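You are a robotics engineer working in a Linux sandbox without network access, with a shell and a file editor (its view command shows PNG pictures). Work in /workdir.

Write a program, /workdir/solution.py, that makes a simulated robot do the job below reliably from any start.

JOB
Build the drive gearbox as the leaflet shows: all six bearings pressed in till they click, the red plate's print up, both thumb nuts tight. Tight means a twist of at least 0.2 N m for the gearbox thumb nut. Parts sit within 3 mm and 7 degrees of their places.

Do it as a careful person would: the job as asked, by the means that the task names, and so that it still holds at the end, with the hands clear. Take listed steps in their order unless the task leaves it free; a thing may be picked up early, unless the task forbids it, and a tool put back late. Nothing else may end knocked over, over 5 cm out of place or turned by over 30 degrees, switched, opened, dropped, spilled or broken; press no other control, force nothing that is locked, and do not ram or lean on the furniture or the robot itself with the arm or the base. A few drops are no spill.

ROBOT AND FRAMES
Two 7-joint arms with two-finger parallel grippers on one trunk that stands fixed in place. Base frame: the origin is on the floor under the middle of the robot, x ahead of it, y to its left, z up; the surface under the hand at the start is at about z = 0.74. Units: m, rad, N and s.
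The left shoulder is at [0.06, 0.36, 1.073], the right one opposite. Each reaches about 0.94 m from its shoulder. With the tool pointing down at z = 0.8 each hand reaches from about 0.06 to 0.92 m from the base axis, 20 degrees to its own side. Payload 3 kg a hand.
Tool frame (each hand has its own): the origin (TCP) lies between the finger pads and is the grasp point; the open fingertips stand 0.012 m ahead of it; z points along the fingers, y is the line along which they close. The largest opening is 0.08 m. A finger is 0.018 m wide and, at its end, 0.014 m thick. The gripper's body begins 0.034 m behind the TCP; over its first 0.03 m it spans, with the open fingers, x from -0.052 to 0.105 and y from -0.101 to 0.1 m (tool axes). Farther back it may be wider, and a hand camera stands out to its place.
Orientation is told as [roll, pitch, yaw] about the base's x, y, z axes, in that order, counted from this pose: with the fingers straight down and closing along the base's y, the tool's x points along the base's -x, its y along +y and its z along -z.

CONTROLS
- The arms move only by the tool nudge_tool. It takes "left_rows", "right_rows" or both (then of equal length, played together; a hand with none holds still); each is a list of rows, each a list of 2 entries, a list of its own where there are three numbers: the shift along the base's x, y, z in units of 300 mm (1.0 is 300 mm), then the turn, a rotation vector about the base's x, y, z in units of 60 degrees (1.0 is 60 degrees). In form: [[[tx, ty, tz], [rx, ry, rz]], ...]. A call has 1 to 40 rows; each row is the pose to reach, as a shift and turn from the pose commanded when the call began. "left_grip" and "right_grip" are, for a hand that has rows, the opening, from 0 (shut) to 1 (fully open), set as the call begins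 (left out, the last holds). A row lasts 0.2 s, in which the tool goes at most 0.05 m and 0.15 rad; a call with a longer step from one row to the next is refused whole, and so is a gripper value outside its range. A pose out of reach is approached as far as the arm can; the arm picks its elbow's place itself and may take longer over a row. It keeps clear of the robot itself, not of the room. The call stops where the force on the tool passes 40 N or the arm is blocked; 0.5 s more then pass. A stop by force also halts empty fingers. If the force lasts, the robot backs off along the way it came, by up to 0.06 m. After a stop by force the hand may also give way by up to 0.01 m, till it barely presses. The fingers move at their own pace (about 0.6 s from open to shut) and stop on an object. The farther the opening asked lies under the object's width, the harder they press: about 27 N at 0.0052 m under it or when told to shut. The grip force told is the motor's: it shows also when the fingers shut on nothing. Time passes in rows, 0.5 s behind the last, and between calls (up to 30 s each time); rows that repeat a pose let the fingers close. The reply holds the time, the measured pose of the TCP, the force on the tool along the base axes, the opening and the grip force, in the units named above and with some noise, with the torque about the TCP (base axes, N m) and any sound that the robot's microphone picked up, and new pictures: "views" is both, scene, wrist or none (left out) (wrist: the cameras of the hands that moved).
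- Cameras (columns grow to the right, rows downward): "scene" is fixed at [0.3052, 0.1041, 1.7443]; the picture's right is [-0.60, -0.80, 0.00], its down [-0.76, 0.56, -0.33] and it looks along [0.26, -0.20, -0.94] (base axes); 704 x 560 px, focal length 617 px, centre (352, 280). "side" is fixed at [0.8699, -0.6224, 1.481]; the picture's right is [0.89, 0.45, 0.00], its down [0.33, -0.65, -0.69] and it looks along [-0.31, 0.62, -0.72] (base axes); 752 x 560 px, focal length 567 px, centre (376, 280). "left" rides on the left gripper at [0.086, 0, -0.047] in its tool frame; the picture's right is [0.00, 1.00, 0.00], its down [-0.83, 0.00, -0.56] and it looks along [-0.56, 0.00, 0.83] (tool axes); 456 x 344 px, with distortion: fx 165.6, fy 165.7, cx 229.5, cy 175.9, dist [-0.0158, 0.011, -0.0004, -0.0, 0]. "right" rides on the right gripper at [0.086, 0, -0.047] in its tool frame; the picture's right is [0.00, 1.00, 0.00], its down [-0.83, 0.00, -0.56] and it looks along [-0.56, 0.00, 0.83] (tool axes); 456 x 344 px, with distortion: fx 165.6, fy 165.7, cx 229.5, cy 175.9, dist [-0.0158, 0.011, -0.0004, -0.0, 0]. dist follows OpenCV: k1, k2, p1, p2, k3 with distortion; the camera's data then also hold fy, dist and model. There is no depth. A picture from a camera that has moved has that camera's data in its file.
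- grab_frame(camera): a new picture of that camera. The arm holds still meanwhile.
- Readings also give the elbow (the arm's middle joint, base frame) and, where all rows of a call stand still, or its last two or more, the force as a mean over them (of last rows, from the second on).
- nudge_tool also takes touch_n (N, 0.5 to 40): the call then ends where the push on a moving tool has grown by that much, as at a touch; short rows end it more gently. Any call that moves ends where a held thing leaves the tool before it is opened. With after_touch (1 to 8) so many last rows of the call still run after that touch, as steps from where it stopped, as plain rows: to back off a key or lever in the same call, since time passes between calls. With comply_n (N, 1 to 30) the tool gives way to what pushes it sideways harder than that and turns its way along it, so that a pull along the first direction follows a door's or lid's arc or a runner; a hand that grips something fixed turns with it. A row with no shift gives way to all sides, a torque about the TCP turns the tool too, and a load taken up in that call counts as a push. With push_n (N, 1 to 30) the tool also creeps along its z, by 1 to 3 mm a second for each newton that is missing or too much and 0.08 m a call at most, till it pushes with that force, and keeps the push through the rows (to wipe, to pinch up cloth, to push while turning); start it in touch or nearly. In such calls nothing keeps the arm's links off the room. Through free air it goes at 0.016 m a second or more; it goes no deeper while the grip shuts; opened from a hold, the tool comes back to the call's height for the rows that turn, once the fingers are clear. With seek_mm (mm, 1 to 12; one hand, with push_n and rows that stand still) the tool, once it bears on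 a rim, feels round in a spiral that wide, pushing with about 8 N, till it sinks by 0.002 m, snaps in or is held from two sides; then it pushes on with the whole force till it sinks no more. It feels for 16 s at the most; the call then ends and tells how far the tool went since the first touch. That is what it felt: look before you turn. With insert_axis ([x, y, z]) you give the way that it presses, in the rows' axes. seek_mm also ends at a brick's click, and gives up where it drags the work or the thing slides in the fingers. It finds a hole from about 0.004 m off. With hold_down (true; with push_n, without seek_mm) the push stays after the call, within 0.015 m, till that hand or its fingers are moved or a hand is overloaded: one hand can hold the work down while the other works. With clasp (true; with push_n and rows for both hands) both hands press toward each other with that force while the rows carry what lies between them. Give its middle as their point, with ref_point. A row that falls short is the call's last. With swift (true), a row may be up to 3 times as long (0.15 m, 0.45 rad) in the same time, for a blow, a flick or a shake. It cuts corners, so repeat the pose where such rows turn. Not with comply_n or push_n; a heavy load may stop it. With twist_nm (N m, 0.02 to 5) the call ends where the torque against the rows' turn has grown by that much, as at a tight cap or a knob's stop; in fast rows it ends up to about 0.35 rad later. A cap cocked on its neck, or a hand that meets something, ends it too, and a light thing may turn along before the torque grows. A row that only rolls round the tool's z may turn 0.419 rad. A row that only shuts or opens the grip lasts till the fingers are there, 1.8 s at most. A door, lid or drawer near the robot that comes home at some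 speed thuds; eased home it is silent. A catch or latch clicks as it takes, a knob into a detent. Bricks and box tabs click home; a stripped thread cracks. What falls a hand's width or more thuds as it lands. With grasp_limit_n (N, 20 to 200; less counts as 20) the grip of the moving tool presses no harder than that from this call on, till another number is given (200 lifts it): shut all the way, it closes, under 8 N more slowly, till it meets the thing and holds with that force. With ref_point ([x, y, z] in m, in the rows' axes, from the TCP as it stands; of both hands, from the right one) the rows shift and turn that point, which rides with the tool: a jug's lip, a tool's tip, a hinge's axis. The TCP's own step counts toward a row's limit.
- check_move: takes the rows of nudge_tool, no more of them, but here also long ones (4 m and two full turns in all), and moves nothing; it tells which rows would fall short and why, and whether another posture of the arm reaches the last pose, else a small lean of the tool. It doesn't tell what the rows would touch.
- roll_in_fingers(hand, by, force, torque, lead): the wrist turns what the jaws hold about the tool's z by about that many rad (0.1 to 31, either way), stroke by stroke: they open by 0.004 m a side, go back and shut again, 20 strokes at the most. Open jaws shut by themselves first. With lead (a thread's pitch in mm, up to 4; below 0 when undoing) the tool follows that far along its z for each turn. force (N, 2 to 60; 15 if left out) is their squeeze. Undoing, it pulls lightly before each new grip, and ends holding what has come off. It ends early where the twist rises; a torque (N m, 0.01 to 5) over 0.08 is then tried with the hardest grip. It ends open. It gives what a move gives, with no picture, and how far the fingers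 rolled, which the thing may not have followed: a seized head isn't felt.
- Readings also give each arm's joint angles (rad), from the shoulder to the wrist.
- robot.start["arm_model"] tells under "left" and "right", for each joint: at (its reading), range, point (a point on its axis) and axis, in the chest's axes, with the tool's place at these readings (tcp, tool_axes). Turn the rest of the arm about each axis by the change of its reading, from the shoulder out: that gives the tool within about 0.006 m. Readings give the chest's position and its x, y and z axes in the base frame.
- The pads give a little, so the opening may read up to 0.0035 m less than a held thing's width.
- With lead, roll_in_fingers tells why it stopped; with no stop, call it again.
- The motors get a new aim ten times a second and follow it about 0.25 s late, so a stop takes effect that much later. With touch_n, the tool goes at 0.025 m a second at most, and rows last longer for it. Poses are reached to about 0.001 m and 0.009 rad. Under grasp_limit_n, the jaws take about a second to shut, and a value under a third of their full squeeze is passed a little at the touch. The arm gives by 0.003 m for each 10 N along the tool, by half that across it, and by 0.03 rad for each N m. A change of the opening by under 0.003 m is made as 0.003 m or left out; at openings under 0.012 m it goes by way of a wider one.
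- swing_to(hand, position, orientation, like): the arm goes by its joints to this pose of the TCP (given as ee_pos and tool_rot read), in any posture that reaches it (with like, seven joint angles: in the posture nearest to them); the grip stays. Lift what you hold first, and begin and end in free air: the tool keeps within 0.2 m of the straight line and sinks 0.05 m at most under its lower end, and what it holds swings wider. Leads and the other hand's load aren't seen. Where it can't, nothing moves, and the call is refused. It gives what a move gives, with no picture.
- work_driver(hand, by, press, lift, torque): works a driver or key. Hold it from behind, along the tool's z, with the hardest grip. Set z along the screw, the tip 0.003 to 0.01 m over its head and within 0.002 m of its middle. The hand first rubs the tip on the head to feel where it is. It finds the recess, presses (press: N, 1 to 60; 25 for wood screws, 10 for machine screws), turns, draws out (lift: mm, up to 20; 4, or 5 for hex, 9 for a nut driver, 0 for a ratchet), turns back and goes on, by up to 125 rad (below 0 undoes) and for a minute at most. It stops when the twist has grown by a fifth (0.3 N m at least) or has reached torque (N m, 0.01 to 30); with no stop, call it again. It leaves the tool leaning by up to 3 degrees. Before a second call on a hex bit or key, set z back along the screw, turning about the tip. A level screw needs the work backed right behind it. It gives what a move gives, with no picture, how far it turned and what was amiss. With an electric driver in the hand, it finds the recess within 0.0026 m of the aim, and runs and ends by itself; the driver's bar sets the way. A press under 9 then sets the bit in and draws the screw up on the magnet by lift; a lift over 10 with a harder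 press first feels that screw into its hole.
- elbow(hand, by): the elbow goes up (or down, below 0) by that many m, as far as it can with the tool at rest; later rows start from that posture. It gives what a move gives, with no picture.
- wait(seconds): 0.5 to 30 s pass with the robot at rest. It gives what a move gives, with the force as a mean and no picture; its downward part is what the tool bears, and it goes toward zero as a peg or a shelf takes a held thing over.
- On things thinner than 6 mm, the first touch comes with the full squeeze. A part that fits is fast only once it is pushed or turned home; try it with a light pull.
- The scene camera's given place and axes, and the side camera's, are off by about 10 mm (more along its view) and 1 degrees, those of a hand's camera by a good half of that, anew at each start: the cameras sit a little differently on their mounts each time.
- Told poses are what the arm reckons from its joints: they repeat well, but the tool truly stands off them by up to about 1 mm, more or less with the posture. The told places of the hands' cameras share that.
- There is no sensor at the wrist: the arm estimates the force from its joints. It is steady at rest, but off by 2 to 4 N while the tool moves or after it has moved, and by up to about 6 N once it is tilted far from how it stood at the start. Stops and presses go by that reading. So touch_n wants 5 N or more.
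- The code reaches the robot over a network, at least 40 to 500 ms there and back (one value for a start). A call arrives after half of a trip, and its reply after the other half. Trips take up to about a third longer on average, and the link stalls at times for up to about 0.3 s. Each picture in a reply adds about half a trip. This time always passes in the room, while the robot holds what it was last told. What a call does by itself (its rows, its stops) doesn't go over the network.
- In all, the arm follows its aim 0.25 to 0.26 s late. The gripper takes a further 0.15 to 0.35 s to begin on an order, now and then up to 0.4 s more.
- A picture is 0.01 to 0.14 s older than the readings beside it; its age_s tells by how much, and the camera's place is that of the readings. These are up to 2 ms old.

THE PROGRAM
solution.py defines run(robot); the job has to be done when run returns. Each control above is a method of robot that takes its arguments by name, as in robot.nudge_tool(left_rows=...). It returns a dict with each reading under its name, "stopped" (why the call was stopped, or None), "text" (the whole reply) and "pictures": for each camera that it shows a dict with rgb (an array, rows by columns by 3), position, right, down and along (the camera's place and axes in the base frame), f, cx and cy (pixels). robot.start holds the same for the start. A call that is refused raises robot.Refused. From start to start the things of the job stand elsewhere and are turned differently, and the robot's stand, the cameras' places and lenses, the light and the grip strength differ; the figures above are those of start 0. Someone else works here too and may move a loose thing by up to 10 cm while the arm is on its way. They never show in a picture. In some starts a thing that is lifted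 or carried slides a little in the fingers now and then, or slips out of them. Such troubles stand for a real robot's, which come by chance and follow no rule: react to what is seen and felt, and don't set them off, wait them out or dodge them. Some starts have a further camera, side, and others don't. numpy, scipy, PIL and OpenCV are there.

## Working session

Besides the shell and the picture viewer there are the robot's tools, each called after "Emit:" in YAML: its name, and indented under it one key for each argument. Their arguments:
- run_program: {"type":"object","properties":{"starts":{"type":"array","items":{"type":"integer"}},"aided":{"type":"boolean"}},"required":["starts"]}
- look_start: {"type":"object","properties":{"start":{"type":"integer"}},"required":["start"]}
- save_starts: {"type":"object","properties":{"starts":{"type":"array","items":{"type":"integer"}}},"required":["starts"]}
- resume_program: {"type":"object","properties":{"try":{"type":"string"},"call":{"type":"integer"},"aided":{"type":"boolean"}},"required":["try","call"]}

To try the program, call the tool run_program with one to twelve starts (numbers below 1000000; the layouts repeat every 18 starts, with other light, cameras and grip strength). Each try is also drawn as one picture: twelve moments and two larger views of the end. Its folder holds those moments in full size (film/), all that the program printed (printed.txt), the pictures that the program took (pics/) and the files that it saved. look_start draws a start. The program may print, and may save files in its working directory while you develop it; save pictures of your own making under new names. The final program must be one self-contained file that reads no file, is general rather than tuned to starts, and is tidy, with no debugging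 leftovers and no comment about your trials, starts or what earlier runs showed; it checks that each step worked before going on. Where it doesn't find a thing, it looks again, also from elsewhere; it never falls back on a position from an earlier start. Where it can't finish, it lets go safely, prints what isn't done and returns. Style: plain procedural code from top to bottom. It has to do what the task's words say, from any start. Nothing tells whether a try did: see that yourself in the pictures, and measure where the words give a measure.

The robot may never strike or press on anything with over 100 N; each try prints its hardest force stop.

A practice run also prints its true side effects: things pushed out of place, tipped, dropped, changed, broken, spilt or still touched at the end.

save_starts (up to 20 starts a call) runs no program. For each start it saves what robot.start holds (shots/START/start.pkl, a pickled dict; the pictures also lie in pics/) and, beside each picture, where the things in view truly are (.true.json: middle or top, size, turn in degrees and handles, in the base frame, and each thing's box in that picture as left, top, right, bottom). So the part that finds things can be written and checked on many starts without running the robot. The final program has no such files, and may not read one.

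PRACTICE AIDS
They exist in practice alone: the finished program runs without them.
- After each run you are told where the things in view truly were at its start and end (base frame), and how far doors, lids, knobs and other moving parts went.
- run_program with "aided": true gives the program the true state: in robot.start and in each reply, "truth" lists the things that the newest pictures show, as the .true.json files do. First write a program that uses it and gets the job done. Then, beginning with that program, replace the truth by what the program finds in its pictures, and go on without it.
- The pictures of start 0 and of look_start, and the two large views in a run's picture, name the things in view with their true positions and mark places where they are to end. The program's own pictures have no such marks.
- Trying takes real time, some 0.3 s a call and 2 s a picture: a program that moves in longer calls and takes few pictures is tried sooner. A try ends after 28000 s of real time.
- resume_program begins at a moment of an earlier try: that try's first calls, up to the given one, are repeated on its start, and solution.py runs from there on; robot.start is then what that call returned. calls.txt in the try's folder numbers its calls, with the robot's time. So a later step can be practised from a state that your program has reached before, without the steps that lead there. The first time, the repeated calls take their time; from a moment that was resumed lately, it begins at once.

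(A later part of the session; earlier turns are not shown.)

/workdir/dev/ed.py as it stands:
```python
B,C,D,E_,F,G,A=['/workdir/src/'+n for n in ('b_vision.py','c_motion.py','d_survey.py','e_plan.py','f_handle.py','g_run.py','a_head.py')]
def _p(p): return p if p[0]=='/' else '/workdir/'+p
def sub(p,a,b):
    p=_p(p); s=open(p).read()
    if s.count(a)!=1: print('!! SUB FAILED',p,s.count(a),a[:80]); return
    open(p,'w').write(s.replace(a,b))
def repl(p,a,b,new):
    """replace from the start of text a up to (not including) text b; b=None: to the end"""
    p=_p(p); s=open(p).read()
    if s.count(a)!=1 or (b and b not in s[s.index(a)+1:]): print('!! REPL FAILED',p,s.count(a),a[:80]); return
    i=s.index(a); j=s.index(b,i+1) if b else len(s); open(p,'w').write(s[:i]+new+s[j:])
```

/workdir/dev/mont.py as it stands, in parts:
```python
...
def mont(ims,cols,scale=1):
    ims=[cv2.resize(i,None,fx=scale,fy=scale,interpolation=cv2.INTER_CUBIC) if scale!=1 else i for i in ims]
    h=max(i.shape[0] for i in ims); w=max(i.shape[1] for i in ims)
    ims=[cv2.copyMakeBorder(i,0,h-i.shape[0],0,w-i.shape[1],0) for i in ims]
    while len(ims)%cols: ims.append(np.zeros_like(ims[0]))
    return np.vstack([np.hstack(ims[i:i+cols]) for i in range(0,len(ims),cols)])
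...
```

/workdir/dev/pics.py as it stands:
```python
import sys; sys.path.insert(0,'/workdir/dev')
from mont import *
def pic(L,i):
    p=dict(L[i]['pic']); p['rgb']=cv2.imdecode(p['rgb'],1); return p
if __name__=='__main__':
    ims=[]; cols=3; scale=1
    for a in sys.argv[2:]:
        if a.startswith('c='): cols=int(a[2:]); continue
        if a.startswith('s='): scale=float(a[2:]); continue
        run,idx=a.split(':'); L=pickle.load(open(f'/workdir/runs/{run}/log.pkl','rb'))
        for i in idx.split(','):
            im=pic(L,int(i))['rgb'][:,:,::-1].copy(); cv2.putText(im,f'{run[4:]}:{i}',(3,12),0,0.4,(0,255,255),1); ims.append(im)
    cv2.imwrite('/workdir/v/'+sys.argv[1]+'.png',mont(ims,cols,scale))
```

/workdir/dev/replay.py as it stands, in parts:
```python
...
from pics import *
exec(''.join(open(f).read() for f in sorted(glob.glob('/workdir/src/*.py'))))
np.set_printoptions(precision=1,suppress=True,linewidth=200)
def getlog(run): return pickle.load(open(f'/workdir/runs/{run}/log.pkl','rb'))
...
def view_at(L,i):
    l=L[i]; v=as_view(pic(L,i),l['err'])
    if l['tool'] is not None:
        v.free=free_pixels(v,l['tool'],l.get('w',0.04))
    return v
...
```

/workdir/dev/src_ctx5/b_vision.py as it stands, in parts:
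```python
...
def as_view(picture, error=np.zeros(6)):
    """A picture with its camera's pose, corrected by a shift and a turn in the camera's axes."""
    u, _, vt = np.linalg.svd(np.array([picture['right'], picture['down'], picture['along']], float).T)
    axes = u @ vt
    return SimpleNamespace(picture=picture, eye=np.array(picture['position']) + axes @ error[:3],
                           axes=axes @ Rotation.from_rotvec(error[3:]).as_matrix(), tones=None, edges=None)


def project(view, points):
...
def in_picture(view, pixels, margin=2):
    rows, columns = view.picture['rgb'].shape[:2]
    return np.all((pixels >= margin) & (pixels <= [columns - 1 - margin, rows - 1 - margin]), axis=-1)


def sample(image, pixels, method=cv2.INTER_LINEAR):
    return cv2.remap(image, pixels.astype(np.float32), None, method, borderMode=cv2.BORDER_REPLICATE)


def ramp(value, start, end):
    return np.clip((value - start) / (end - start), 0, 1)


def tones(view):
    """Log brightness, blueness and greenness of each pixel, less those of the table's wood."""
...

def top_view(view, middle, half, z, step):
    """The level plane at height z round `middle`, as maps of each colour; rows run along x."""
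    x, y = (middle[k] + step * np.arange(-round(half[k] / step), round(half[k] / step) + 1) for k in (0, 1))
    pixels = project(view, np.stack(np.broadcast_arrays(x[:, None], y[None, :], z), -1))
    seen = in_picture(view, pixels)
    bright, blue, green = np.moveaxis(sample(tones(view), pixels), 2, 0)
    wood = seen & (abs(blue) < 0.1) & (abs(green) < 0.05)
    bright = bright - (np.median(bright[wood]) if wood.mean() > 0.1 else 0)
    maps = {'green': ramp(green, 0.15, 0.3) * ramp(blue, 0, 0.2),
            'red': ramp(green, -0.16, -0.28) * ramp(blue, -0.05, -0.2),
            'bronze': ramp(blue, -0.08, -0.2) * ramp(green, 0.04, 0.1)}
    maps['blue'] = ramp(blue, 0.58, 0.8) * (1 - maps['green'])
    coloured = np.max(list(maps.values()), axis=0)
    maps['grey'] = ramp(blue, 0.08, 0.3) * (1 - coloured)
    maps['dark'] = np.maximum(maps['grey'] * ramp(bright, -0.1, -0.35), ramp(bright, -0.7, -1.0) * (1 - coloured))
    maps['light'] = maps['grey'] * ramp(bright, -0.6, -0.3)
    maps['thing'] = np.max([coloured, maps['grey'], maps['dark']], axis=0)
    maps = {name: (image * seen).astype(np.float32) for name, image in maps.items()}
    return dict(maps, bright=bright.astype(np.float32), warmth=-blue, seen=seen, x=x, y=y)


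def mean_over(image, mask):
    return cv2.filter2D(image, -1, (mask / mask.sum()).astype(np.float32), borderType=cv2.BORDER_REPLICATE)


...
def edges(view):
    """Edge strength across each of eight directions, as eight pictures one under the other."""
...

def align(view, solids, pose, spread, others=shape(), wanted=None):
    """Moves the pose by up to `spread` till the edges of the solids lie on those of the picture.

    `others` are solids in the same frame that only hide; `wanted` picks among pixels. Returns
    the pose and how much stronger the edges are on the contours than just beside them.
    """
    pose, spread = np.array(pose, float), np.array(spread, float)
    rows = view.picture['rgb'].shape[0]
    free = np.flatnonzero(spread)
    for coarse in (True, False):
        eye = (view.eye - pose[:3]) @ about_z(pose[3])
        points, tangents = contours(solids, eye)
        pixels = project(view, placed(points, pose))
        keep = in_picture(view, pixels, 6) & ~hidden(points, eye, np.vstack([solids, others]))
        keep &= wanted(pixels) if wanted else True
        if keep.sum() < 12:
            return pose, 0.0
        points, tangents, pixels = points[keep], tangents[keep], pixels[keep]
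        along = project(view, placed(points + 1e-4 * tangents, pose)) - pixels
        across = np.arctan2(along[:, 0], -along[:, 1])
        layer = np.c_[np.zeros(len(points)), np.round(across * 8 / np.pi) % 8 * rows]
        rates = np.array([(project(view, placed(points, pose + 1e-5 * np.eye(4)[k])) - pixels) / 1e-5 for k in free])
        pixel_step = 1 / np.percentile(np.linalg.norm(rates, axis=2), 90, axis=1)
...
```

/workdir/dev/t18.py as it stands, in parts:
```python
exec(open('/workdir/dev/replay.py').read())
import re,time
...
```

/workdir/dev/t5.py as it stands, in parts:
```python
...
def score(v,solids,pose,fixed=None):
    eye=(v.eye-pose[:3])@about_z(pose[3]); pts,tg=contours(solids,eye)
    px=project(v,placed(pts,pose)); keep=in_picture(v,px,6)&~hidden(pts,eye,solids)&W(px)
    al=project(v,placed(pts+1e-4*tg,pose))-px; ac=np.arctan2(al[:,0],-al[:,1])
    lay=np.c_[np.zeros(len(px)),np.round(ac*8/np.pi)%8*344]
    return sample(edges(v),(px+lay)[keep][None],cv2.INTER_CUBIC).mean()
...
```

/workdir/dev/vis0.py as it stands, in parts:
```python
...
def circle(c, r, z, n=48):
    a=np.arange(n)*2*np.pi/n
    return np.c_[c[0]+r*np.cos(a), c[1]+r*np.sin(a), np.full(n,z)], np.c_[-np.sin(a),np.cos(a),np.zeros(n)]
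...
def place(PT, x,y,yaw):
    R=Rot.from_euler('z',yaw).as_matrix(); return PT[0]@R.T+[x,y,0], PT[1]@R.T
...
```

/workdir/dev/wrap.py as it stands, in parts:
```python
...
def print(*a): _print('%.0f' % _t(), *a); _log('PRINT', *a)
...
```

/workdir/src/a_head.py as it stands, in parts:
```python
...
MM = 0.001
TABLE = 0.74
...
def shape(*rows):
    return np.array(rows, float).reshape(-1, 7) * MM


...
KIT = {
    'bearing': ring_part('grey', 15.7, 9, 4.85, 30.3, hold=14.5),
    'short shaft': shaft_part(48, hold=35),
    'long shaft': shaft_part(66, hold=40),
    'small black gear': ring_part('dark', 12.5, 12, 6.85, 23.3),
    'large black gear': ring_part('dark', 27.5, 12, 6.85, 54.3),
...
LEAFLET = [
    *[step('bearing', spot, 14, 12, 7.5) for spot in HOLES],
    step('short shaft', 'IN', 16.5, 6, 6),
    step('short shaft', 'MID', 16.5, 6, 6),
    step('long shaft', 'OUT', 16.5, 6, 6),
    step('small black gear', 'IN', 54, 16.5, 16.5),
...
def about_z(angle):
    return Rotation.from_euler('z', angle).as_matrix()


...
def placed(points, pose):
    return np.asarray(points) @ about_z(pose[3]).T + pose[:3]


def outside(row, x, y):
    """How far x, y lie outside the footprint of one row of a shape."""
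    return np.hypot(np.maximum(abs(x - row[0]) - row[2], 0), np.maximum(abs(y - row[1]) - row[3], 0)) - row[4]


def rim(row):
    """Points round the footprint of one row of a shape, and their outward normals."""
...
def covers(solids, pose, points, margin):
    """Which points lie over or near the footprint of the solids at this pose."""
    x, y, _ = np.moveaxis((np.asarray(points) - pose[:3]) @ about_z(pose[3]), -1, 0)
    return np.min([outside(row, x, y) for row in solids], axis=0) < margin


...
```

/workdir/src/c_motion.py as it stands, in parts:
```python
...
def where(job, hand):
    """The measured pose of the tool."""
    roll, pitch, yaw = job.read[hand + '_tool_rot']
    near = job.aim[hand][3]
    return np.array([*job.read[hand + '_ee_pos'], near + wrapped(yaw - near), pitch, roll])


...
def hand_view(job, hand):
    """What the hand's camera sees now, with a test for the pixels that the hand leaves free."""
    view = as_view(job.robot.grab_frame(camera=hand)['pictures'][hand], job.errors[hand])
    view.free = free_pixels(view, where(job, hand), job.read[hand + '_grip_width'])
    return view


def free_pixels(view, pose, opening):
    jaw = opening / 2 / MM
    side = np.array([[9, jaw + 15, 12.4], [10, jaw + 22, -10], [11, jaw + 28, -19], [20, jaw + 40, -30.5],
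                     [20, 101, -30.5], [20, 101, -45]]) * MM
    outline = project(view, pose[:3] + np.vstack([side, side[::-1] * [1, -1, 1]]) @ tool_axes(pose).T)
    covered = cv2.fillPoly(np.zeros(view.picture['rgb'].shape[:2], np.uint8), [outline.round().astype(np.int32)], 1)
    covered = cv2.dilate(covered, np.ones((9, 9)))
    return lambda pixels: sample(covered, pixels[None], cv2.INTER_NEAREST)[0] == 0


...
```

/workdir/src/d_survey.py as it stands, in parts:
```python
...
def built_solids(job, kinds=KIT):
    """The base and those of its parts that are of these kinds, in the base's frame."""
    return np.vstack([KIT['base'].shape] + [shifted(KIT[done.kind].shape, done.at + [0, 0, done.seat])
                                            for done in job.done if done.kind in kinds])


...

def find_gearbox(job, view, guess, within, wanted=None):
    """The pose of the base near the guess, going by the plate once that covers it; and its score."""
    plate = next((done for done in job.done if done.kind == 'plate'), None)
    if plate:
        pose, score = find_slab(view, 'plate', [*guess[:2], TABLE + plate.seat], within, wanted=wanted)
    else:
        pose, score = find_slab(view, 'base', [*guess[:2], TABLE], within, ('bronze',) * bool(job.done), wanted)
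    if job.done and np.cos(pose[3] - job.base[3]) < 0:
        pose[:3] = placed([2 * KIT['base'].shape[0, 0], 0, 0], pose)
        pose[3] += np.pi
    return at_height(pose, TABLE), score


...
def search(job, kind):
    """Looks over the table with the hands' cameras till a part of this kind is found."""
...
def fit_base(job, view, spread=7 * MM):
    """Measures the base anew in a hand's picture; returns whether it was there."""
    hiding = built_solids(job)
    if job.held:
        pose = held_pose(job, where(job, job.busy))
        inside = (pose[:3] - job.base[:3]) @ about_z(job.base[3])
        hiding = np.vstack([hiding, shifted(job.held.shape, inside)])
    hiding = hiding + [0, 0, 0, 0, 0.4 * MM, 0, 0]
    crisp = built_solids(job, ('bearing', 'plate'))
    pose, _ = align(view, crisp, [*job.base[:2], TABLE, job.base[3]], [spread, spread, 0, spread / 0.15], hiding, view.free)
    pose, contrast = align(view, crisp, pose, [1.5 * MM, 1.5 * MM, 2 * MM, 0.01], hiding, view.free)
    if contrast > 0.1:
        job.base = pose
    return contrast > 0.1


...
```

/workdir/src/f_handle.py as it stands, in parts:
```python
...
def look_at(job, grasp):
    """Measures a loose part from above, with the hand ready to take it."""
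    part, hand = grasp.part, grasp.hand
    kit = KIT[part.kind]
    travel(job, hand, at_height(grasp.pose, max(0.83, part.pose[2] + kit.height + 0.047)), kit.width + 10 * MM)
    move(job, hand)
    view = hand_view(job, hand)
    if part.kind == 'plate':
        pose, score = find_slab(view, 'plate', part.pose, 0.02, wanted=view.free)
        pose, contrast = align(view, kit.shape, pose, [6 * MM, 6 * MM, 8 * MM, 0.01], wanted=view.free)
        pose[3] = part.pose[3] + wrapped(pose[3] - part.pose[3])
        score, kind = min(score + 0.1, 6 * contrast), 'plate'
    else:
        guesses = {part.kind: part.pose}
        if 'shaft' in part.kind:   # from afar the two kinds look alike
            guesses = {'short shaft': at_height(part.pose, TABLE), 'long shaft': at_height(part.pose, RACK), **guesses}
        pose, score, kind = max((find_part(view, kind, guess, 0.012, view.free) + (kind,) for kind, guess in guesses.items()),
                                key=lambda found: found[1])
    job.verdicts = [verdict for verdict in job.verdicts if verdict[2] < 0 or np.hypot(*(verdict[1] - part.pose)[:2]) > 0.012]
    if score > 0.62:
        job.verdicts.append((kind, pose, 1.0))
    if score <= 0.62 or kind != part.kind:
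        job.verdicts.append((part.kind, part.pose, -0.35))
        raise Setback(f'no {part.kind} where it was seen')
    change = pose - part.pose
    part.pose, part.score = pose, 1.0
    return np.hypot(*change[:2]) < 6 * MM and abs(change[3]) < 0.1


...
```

```bash
cd /workdir; cat > /tmp/e.py <<'EOF'
exec(open('/workdir/dev/ed.py').read())
repl(B,"def top_view(","def mean_over",'''def colour_maps(some_tones, seen):
    """How much each pixel is of each colour of the kit."""
    bright, blue, green = np.moveaxis(some_tones, 2, 0)
    wood = seen & (abs(blue) < 0.1) & (abs(green) < 0.05)
    bright = bright - (np.median(bright[wood]) if wood.mean() > 0.1 else 0)
    maps = {'green': ramp(green, 0.15, 0.3) * ramp(blue, 0, 0.2),
            'red': ramp(green, -0.16, -0.28) * ramp(blue, -0.05, -0.2),
            'bronze': ramp(blue, -0.08, -0.2) * ramp(green, 0.04, 0.1)}
    maps['blue'] = ramp(blue, 0.58, 0.8) * (1 - maps['green'])
    coloured = np.max(list(maps.values()), axis=0)
    maps['grey'] = ramp(blue, 0.08, 0.3) * (1 - coloured)
    maps['dark'] = np.maximum(maps['grey'] * ramp(bright, -0.1, -0.35), ramp(bright, -0.7, -1.0) * (1 - coloured))
    maps['light'] = maps['grey'] * ramp(bright, -0.6, -0.3)
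    maps['thing'] = np.max([coloured, maps['grey'], maps['dark']], axis=0)
    maps = {name: (image * seen).astype(np.float32) for name, image in maps.items()}
    return dict(maps, bright=bright.astype(np.float32), warmth=-blue, seen=seen)


def top_view(view, middle, half, z, step):
    """The level plane at height z round `middle`, as maps of each colour; rows run along x."""
    x, y = (middle[k] + step * np.arange(-round(half[k] / step), round(half[k] / step) + 1) for k in (0, 1))
    pixels = project(view, np.stack(np.broadcast_arrays(x[:, None], y[None, :], z), -1))
    return dict(colour_maps(sample(tones(view), pixels), in_picture(view, pixels)), x=x, y=y)


''')
sub(C,"    view.free = free_pixels(view, where(job, hand), job.read[hand + '_grip_width'])\n    return view",
"    view.hand = hand_mask(view, where(job, hand), job.read[hand + '_grip_width'])\n    return view")
sub(C,'''with a test for the pixels that the hand leaves free."""''','''and which pixels the hand itself covers."""''')
sub(C,"def free_pixels(","def hand_mask(")
sub(C,'''    covered = cv2.dilate(covered, np.ones((9, 9)))
    return lambda pixels: sample(covered, pixels[None], cv2.INTER_NEAREST)[0] == 0
''','''    return cv2.dilate(covered, np.ones((9, 9)))
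''')
sub(B,"tones=None, edges=None)","tones=None, edges=None,\n                           hand=np.zeros(picture['rgb'].shape[:2], np.uint8))")
sub(B,", others=shape(), wanted=None):",", others=shape()):")
sub(B,'''`others` are solids in the same frame that only hide; `wanted` picks among pixels. Returns
    the pose and how much stronger the edges are on the contours than just beside them.''','''`others` are solids in the same frame that only hide. Returns the pose and how much stronger
    the edges are on the contours than just beside them.''')
sub(B,"keep &= wanted(pixels) if wanted else True","keep &= sample(view.hand, pixels[None])[0] == 0")
import re
for p in (B,D,F):
    s=open(p).read()
    s=s.replace(', wanted=None','').replace(', wanted=wanted','').replace(', wanted=view.free','').replace(', view.free','').replace(', wanted)',')')
    open(p,'w').write(s)
sub('dev/replay.py',"v.free=free_pixels(v,l['tool'],l.get('w',0.04))","v.hand=hand_mask(v,l['tool'],l.get('w') or 0.0)")
sub('dev/replay.py',"for f in sorted(glob.glob('/workdir/src/*.py'))","for f in sorted(glob.glob('/workdir/src/*.py'))")
EOF
python /tmp/e.py; grep -n "wanted\|view.free" src/*.py
cat > src/b_wander.py <<'EOF'


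# ---------------------------------------------------------------- seeing a part in any pose
# Things are pairs of solids and their pose. A lie is the middle of a part and the matrix of its axes.

def edge_model(kit):
    """Points on a part's edges, about its middle, with their directions and the two faces' normals."""
    solids, rows = kit.shape[kit.shape[:, 6] > kit.shape[:, 5]], []
    for row in kit.shape:
        solid = row[6] > row[5]
        for z, up in ((row[6], 1), (row[5] * solid, -1)):
            if not any(other[4] > row[4] and other[5] < z + up * 0.1 * MM < other[6] for other in solids):
                rows += [[*point, z - kit.height / 2, -normal[1], normal[0], 0, *normal * solid, 0, 0, 0, up]
                         for point, normal in list(zip(*rim(row)))[::2 if solid else 3]]
    flanks = [[side * row[4], z - kit.height / 2] for row in solids if row[2] == 0
              for z in np.arange(row[5] + MM, row[6], 1.5 * MM) for side in (-1, 1)]
    return np.array(rows, np.float32).reshape(-1, 4, 3), np.array(flanks, np.float32).reshape(-1, 2)


def evidence(view, colour, things):
    """What a picture tells at each pixel: edges, soft and sharp; the colour; the height of known things."""
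    layers = edges(view).reshape(8, *view.hand.shape)
    soft, sharp = (np.vstack([cv2.GaussianBlur(layer, (0, 0), size) - cv2.GaussianBlur(layer, (0, 0), 2.5 + size)
                              for layer in layers]) * gain for size, gain in ((1.5, 2.0), (0.3, 1.0)))
    ceiling = np.full(view.hand.shape, TABLE - 0.01, np.float32)
    slices = [(z + pose[2], placed(np.insert(rim(row)[0], 2, z, axis=1), pose)) for solids, pose in things for row in solids
              for z in np.arange(row[6], row[5], -2 * MM)]
    for z, points in sorted(slices, key=lambda piece: piece[0]):
        if ((points - view.eye) @ view.axes[:, 2]).min() > 0.01:
            cv2.fillConvexPoly(ceiling, cv2.convexHull(project(view, points).round().astype(np.int32)), z)
    ceiling[view.hand > 0] = ceiling[[0, -1]] = ceiling[:, [0, -1]] = 2
    tint = colour_maps(tones(view), view.hand == 0)[colour]
    return SimpleNamespace(view=view, soft=soft, sharp=sharp, ceiling=ceiling, tint=tint)


def resemblance(sights, model, middles, axes, sharp):
    """For each lie of a part, how well edges and colour in the pictures bear it out."""
    (rims, flanks), count = model, len(middles)
    turned = axes.transpose(0, 2, 1).astype(np.float32)
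    edge = tint = weight = tinted = 0
    for sight in sights:
        toward = ((sight.view.eye - middles)[:, None] @ axes).astype(np.float32)
        across = np.cross([0, 0, 1], toward) / np.hypot(toward[..., :1], toward[..., 1:2] + 1e-9)
        sides = across * flanks[:, :1] + flanks[:, 1:] * [0, 0, 1]
        points = middles[:, None] + np.concatenate([rims[:, 0] @ turned, sides @ turned], axis=1)
        along = np.concatenate([rims[:, 1] @ turned, np.repeat(turned[:, 2:], len(flanks), axis=1)], axis=1)
        inward = np.concatenate([(rims[:, 2] + rims[:, 3]) @ turned, across * np.sign(flanks[:, :1]) @ turned], axis=1)
        facing = np.maximum(toward[:, 0] @ rims[:, 2].T, toward[:, 0] @ rims[:, 3].T) > 0
        pixels = project(sight.view, points)
        shown = np.c_[facing, np.ones((count, len(flanks)), bool)]
        shown &= sample(sight.ceiling, pixels, cv2.INTER_NEAREST) < points[..., 2] + 2 * MM
        dx, dy = np.moveaxis(project(sight.view, points + MM * along) - pixels, -1, 0)
        outer = shown & np.r_[rims[:, 2].any(axis=1), np.ones(len(flanks), bool)]
        tint += (sample(sight.tint, project(sight.view, points - 1.3 * MM * inward)) * outer).sum(axis=1)
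        pixels[..., 1] += np.round(np.arctan2(dx, -dy) * 8 / np.pi) % 8 * len(sight.ceiling)
        edge += (sample(sight.sharp if sharp else sight.soft, pixels) * shown).sum(axis=1)
        weight, tinted = weight + shown.sum(axis=1), tinted + outer.sum(axis=1)
    least = 0.25 * len(sights) * (len(rims) + len(flanks))
    return edge / np.maximum(weight, least), tint / np.maximum(tinted, least / 2)


def find_lie(views, kind, things, middle, half, place):
    """The likeliest lie of a part within `half` of `middle`, on the table or on known things; and its score.

    `place` is the foot of the part's seat in the gearbox, into which it may have sunk.
    """
    kit, random, step = KIT[kind], np.random.default_rng(0), 1.5 * MM
    rims, flanks = edge_model(kit)
    sights = [evidence(view, kit.colour, things) for view in views]
    corner = np.asarray(middle[:2]) - half - 0.1
    cells = np.moveaxis(np.mgrid[0:2 * half + 0.2:step, 0:2 * half + 0.2:step, 0:1][..., 0], 0, -1) + [*corner, 0]
    ground = np.full(cells.shape[:2], TABLE, np.float32)
    for solids, pose in things:
        x, y, _ = np.moveaxis((cells - pose[:3]) @ about_z(pose[3]), -1, 0)
        for row in solids[solids[:, 6] > solids[:, 5]]:
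            ground = np.maximum(ground, np.where(outside(row, x, y) < 0, np.float32(pose[2] + row[6]), 0))
    at_place = np.hypot(*(cells - place)[..., :2].T).T < kit.shape[:, 2:5].sum(axis=1).max() + 2 * MM
    pit = cv2.erode(np.where(at_place, np.minimum(ground, np.float32(place[2])), ground), np.ones((3, 3)))
    hull = rims[rims[:, 2].any(axis=1), 0][::3]

    def over(heights, middles, axes):
        points = middles[:, None] + hull @ axes.transpose(0, 2, 1)
        return (points[..., 2] - sample(heights, (points[..., 1::-1] - corner[::-1]) / step, cv2.INTER_NEAREST)).min(axis=1)

    def rate(middles, axes, every, sharp):
        edge, tint = resemblance(sights, (rims[::every], flanks[::every | 1]), middles, axes, sharp)
        unsound = ramp(over(pit, middles, axes), -1.5 * MM, -6 * MM) + 0.3 * ramp(over(ground, middles, axes), 2 * MM, 0.02)
        return 4 * edge + 0.5 * tint - 0.6 * unsound

    def fallen(spots):
        """Lies at these spots, turned at random and resting on the ground."""
        count = len(spots)
        tilt = np.where(random.random(count) < 0.5, random.uniform(0, np.pi / 2, count),
                        random.choice([0, 0, np.pi / 2, np.pi / 2, np.pi], count))
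        heading, spin = random.uniform(0, 2 * np.pi, (2, count))
        axes = Rotation.from_euler('ZYZ', np.c_[heading, tilt / (2 if kind == 'plate' else 1), spin]).as_matrix()
        middles = np.c_[spots, np.zeros(count)]
        middles[:, 2] = -over(ground, middles, axes) - random.exponential(2 * MM, count) * (tilt % (np.pi / 2) > 0)
        return middles, axes

    # Lies are drawn at random, then round the best so far, and the best of these climb on.
    found = []
    for batch in range(24):
        spots = middle[:2] + random.uniform(-half, half, (4000, 2))
        if batch >= 10:
            middles, _, scores = map(np.concatenate, zip(*found))
            spots = random.choice(middles[np.argsort(-scores)[:200], :2], 4000) + random.normal(0, 5 * MM, (4000, 2))
        middles, axes = fallen(spots)
        if batch == 0:
            middles[:200] = place + np.linspace([0, 0, 0], [0, 0, 0.045], 200) + [0, 0, kit.height / 2]
            axes[:200] = about_z(things[0][1][3])
        found.append((middles, axes, rate(middles, axes, 1 + len(rims) // 24, False)))
    middles, axes, scores = map(np.concatenate, zip(*found))
    size = max(kit.shape[:, 2:5].sum(axis=1).max(), kit.height / 2)
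    for keep, children, spread in ((400, 10, 2.5), (300, 10, 2), (200, 12, 1.5), (100, 16, 1.5), (60, 20, 1), (40, 24, 1),
                                   (30, 30, 0.7), (20, 40, 0.5), (10, 60, 0.4), (6, 80, 0.25), (4, 100, 0.15)):
        best = np.argsort(-scores)[:keep]
        noise = random.normal(0, spread * MM, (2, keep, children, 3)) * random.random((2, keep, children, 1))
        noise[:, :, 0] = 0
        middles = (middles[best, None] + noise[0]).reshape(-1, 3)
        turns = Rotation.from_rotvec(1.5 * noise[1].reshape(-1, 3) / size).as_matrix()
        axes = turns @ np.repeat(axes[best], children, axis=0)
        scores = rate(middles, axes, 1 if spread < 1 else 1 + len(rims) // 60, spread <= 1)
        best = scores.reshape(keep, children).argmax(axis=1) + children * np.arange(keep)
        middles, axes, scores = middles[best], axes[best], scores[best]
    return middles[scores.argmax()], axes[scores.argmax()], float(scores.max())
EOF
cat > dev/lie.py <<'EOF'
exec(open('/workdir/dev/replay.py').read())
import re,time
def things_at(l):
    job=SimpleNamespace(done=list(LEAFLET[:l['done']]))
    return [(built_solids(job),np.array([*l['base'][:2],TABLE,l['base'][3]]))]+[(KIT[k].shape,p) for k,p in l['parts']]
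def overlay(v,kind,c,R,half=40,sc=2.5):
    rims,flanks=edge_model(KIT[kind]); t=(v.eye-c)@R
    f=np.maximum(rims[:,2]@t,rims[:,3]@t)>0; ac=np.cross([0,0,1],t); ac/=np.linalg.norm(ac)
    px=project(v,c+np.vstack([rims[f,0],ac*flanks[:,:1]+flanks[:,1:]*[0,0,1]])@R.T); m=np.round(project(v,c)).astype(int).clip(-200,600)
    if kind=='plate': half,sc=half*3,sc/3
    im=cv2.copyMakeBorder(v.picture['rgb'],500,500,500,500,0)[m[1]+500-half:m[1]+500+half,m[0]+500-half:m[0]+500+half]
    im=cv2.resize(im,(int(2*half*sc),)*2,interpolation=cv2.INTER_CUBIC)[...,::-1].copy()
    for p in (px-m+half+.5)*sc-.5: cv2.circle(im,(int(round(p[0])),int(round(p[1]))),0,(0,255,255),-1)
    return im
def truth_near(ls,kind,c):
    ts=[t for l in ls for t in l['truth'] or [] if t['name'].split()[-1]==kind.split()[-1]]
    if not ts: return None
    t=min(ts,key=lambda t:np.linalg.norm(t['centre']-c)); return t
EOF
cat > dev/t19.py <<'EOF'
exec(open('/workdir/dev/lie.py').read())
ims=[]
for s in (201,204,205,206,207,208):
    L=getlog(f'022_start{s}'); lines=open(f'/workdir/runs/022_start{s}/out.txt').read().split('\n')
    for k,l in enumerate(lines):
        m=re.search(r'LOST (.*?) (stopped|no |the )',l)
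        if not m: continue
        kind=m[1]; first=int(next(re.search(r'# picture (\d+)',x)[1] for x in lines[k:] if '# picture' in x))
        idx=[i for i in range(first+1,first+5) if i<len(L) and L[i]['cam']!='scene' and L[i]['tag']=='install' and L[i]['held'] is None and abs(L[i]['tool'][2]-.85)<.03]
        if len(idx)<3: print(s,kind,'few views'); continue
        if len(sys.argv)>1 and sys.argv[1] not in kind: continue
        views=[view_at(L,i) for i in idx]; l=L[idx[0]]; t0=time.time()
        c,R,sc=find_lie(views,kind,things_at(l),l['tool'],0.1,np.r_[l['base'][:2],TABLE+.01])
        t=truth_near([L[i] for i in idx],kind,c)
        print(s,first,kind,'%.2f'%sc,c*1e3,'tilt %.0f head %.0f'%(np.degrees(np.arccos(R[2,2])),np.degrees(np.arctan2(R[1,2],R[0,2]))),'|',t and ((np.array(t['centre'])-c)*1e3,t['tilt'],t['yaw']),'%.1fs'%(time.time()-t0),flush=True)
        if 'shaft' in kind or R[2,2]<.9: ims.append(np.hstack([overlay(v,kind,c,R) for v in (views*2)[:3]]))
if ims: cv2.imwrite('/workdir/v/a.png',mont(ims,2,1))
EOF
python dev/t19.py
```

```text
201 31 large bronze gear 1.08 [ 429.8 -273.5  746.7] tilt 2 head -61 | (array([ 2.2,  0.5, -0.7]), 0, 117.0) 5.8s
201 42 nut 1.10 [503.5 -49.  748. ] tilt 177 head 83 | None 4.8s
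201 55 spacer 1.17 [ 673.7 -187.7  746.7] tilt 1 head -107 | (array([1.3, 0.7, 0.3]), 0, -121.0) 5.0s
204 111 bearing 0.87 [ 448.6 -195.7  744.9] tilt 5 head -161 | (array([-1.6, -0.3,  0.1]), 0, -24.0) 5.1s
204 152 nut 1.13 [556.7 212.6 747.8] tilt 179 head -9 | None 6.0s
205 48 standoff 1.19 [755.  131.7 748.4] tilt 92 head 61 | (array([ 0. , -0.7, -0.4]), 90, -29.0) 6.0s
205 68 small bronze gear 1.20 [500.2 183.4 747.4] tilt 2 head 73 | (array([ 2.8,  0.6, -1.4]), 0, -8.0) 4.8s
205 81 standoff 1.11 [416.1 111.9 755.2] tilt 178 head -82 | (array([-0.1, -0.9, -0.2]), 0, -27.0) 5.5s
205 90 large bronze gear 1.14 [ 437.1 -173.3  747.2] tilt 2 head -52 | (array([ 1.9, -0.7, -1.2]), 0, -132.0) 5.4s
205 105 nut 0.98 [535.6 184.  752.9] tilt 98 head -179 | None 6.0s
205 139 long shaft 0.81 [480.1  62.  776.4] tilt 56 head 23 | (array([141.9,  57. , -12.4]), 0, 107.0) 7.7s
206 31 long shaft 0.69 [536.5   1.5 760.1] tilt 85 head -62 | (array([114.5,  80.5, -14.1]), 90, -38.0) 7.7s
206 64 small black gear 0.96 [411.3 103.5 746.2] tilt 1 head 81 | (array([-1.3,  0.5, -0.2]), 0, 173.0) 5.0s
206 76 short shaft 0.91 [524.7  44.7 771.6] tilt 57 head 80 | (array([126.3,  37.3, -25.6]), 90, -38.0) 8.7s
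206 143 nut 1.20 [367.1 209.8 748.5] tilt 179 head -9 | None 5.4s
207 33 long shaft 0.77 [ 421.4 -263.   764.9] tilt 77 head -2 | (array([ 49.6, -59. , -18.9]), 90, 45.0) 11.3s
207 48 spacer 1.13 [ 450.  -101.8  747.4] tilt 4 head 30 | (array([ 2. , -0.2, -0.4]), 0, -60.0) 4.4s
207 62 bearing 0.84 [355.5   3.9 745. ] tilt 1 head 39 | (array([237.5, -74.9,  -0. ]), 0, -164.0) 5.4s
207 83 short shaft 0.86 [ 379.8 -237.3  752.2] tilt 85 head -89 | (array([-3.8,  1.3, -6.2]), 90, 6.0) 9.0s
207 120 bearing 0.73 [ 481.6 -243.6  756. ] tilt 175 head -174 | (array([111.4, 172.6, -11. ]), 0, -164.0) 5.3s
207 147 standoff 1.01 [642.5 -72.  755.2] tilt 178 head -64 | (array([ 1.5, -0. , -0.2]), 0, -25.0) 5.2s
207 187 small bronze gear 1.16 [353.2 156.2 746.6] tilt 2 head 118 | (array([-0.2,  2.8, -0.6]), 0, -108.0) 3.8s
208 23 standoff 1.06 [577.2 190.9 754.8] tilt 179 head 157 | (array([-1.2, -1.9,  0.2]), 0, 178.0) 4.6s
208 83 long shaft 0.54 [578.5 196.1 773.7] tilt 6 head 108 | (array([-98.5,  24.9,  -9.7]), 0, 41.0) 8.3s
208 122 small bronze gear 1.08 [470.9  29.9 746.8] tilt 6 head -64 | (array([ 0.1, -0.9, -0.8]), 0, 139.0) 4.5s
208 132 short shaft 0.59 [715.3 360.4 764. ] tilt 179 head 72 | (array([-0.3,  0.6, -0. ]), 0, -12.0) 8.3s
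208 147 large bronze gear 1.05 [ 740.  -214.3  746.9] tilt 3 head 4 | (array([ 0. , -1.7, -0.9]), 0, 83.0) 3.8s
```

```bash
cd /workdir && wc -l src/*.py && cat build.sh
```

```text
  187 src/a_head.py
  214 src/b_vision.py
  126 src/b_wander.py
  227 src/c_motion.py
  246 src/d_survey.py
  123 src/e_plan.py
  240 src/f_handle.py
  106 src/g_run.py
 1469 total
#!/bin/sh
# build.sh            -> final program;  build.sh dev [extra.py] -> with logging
cd /workdir; cat src/*.py > solution.py
if [ "$1" = dev ]; then shift; cat "$@" dev/wrap.py >> solution.py; fi
python -m pyflakes solution.py 2>/dev/null | head; python -c "import ast;ast.parse(open('solution.py').read())"; wc -l solution.py
```

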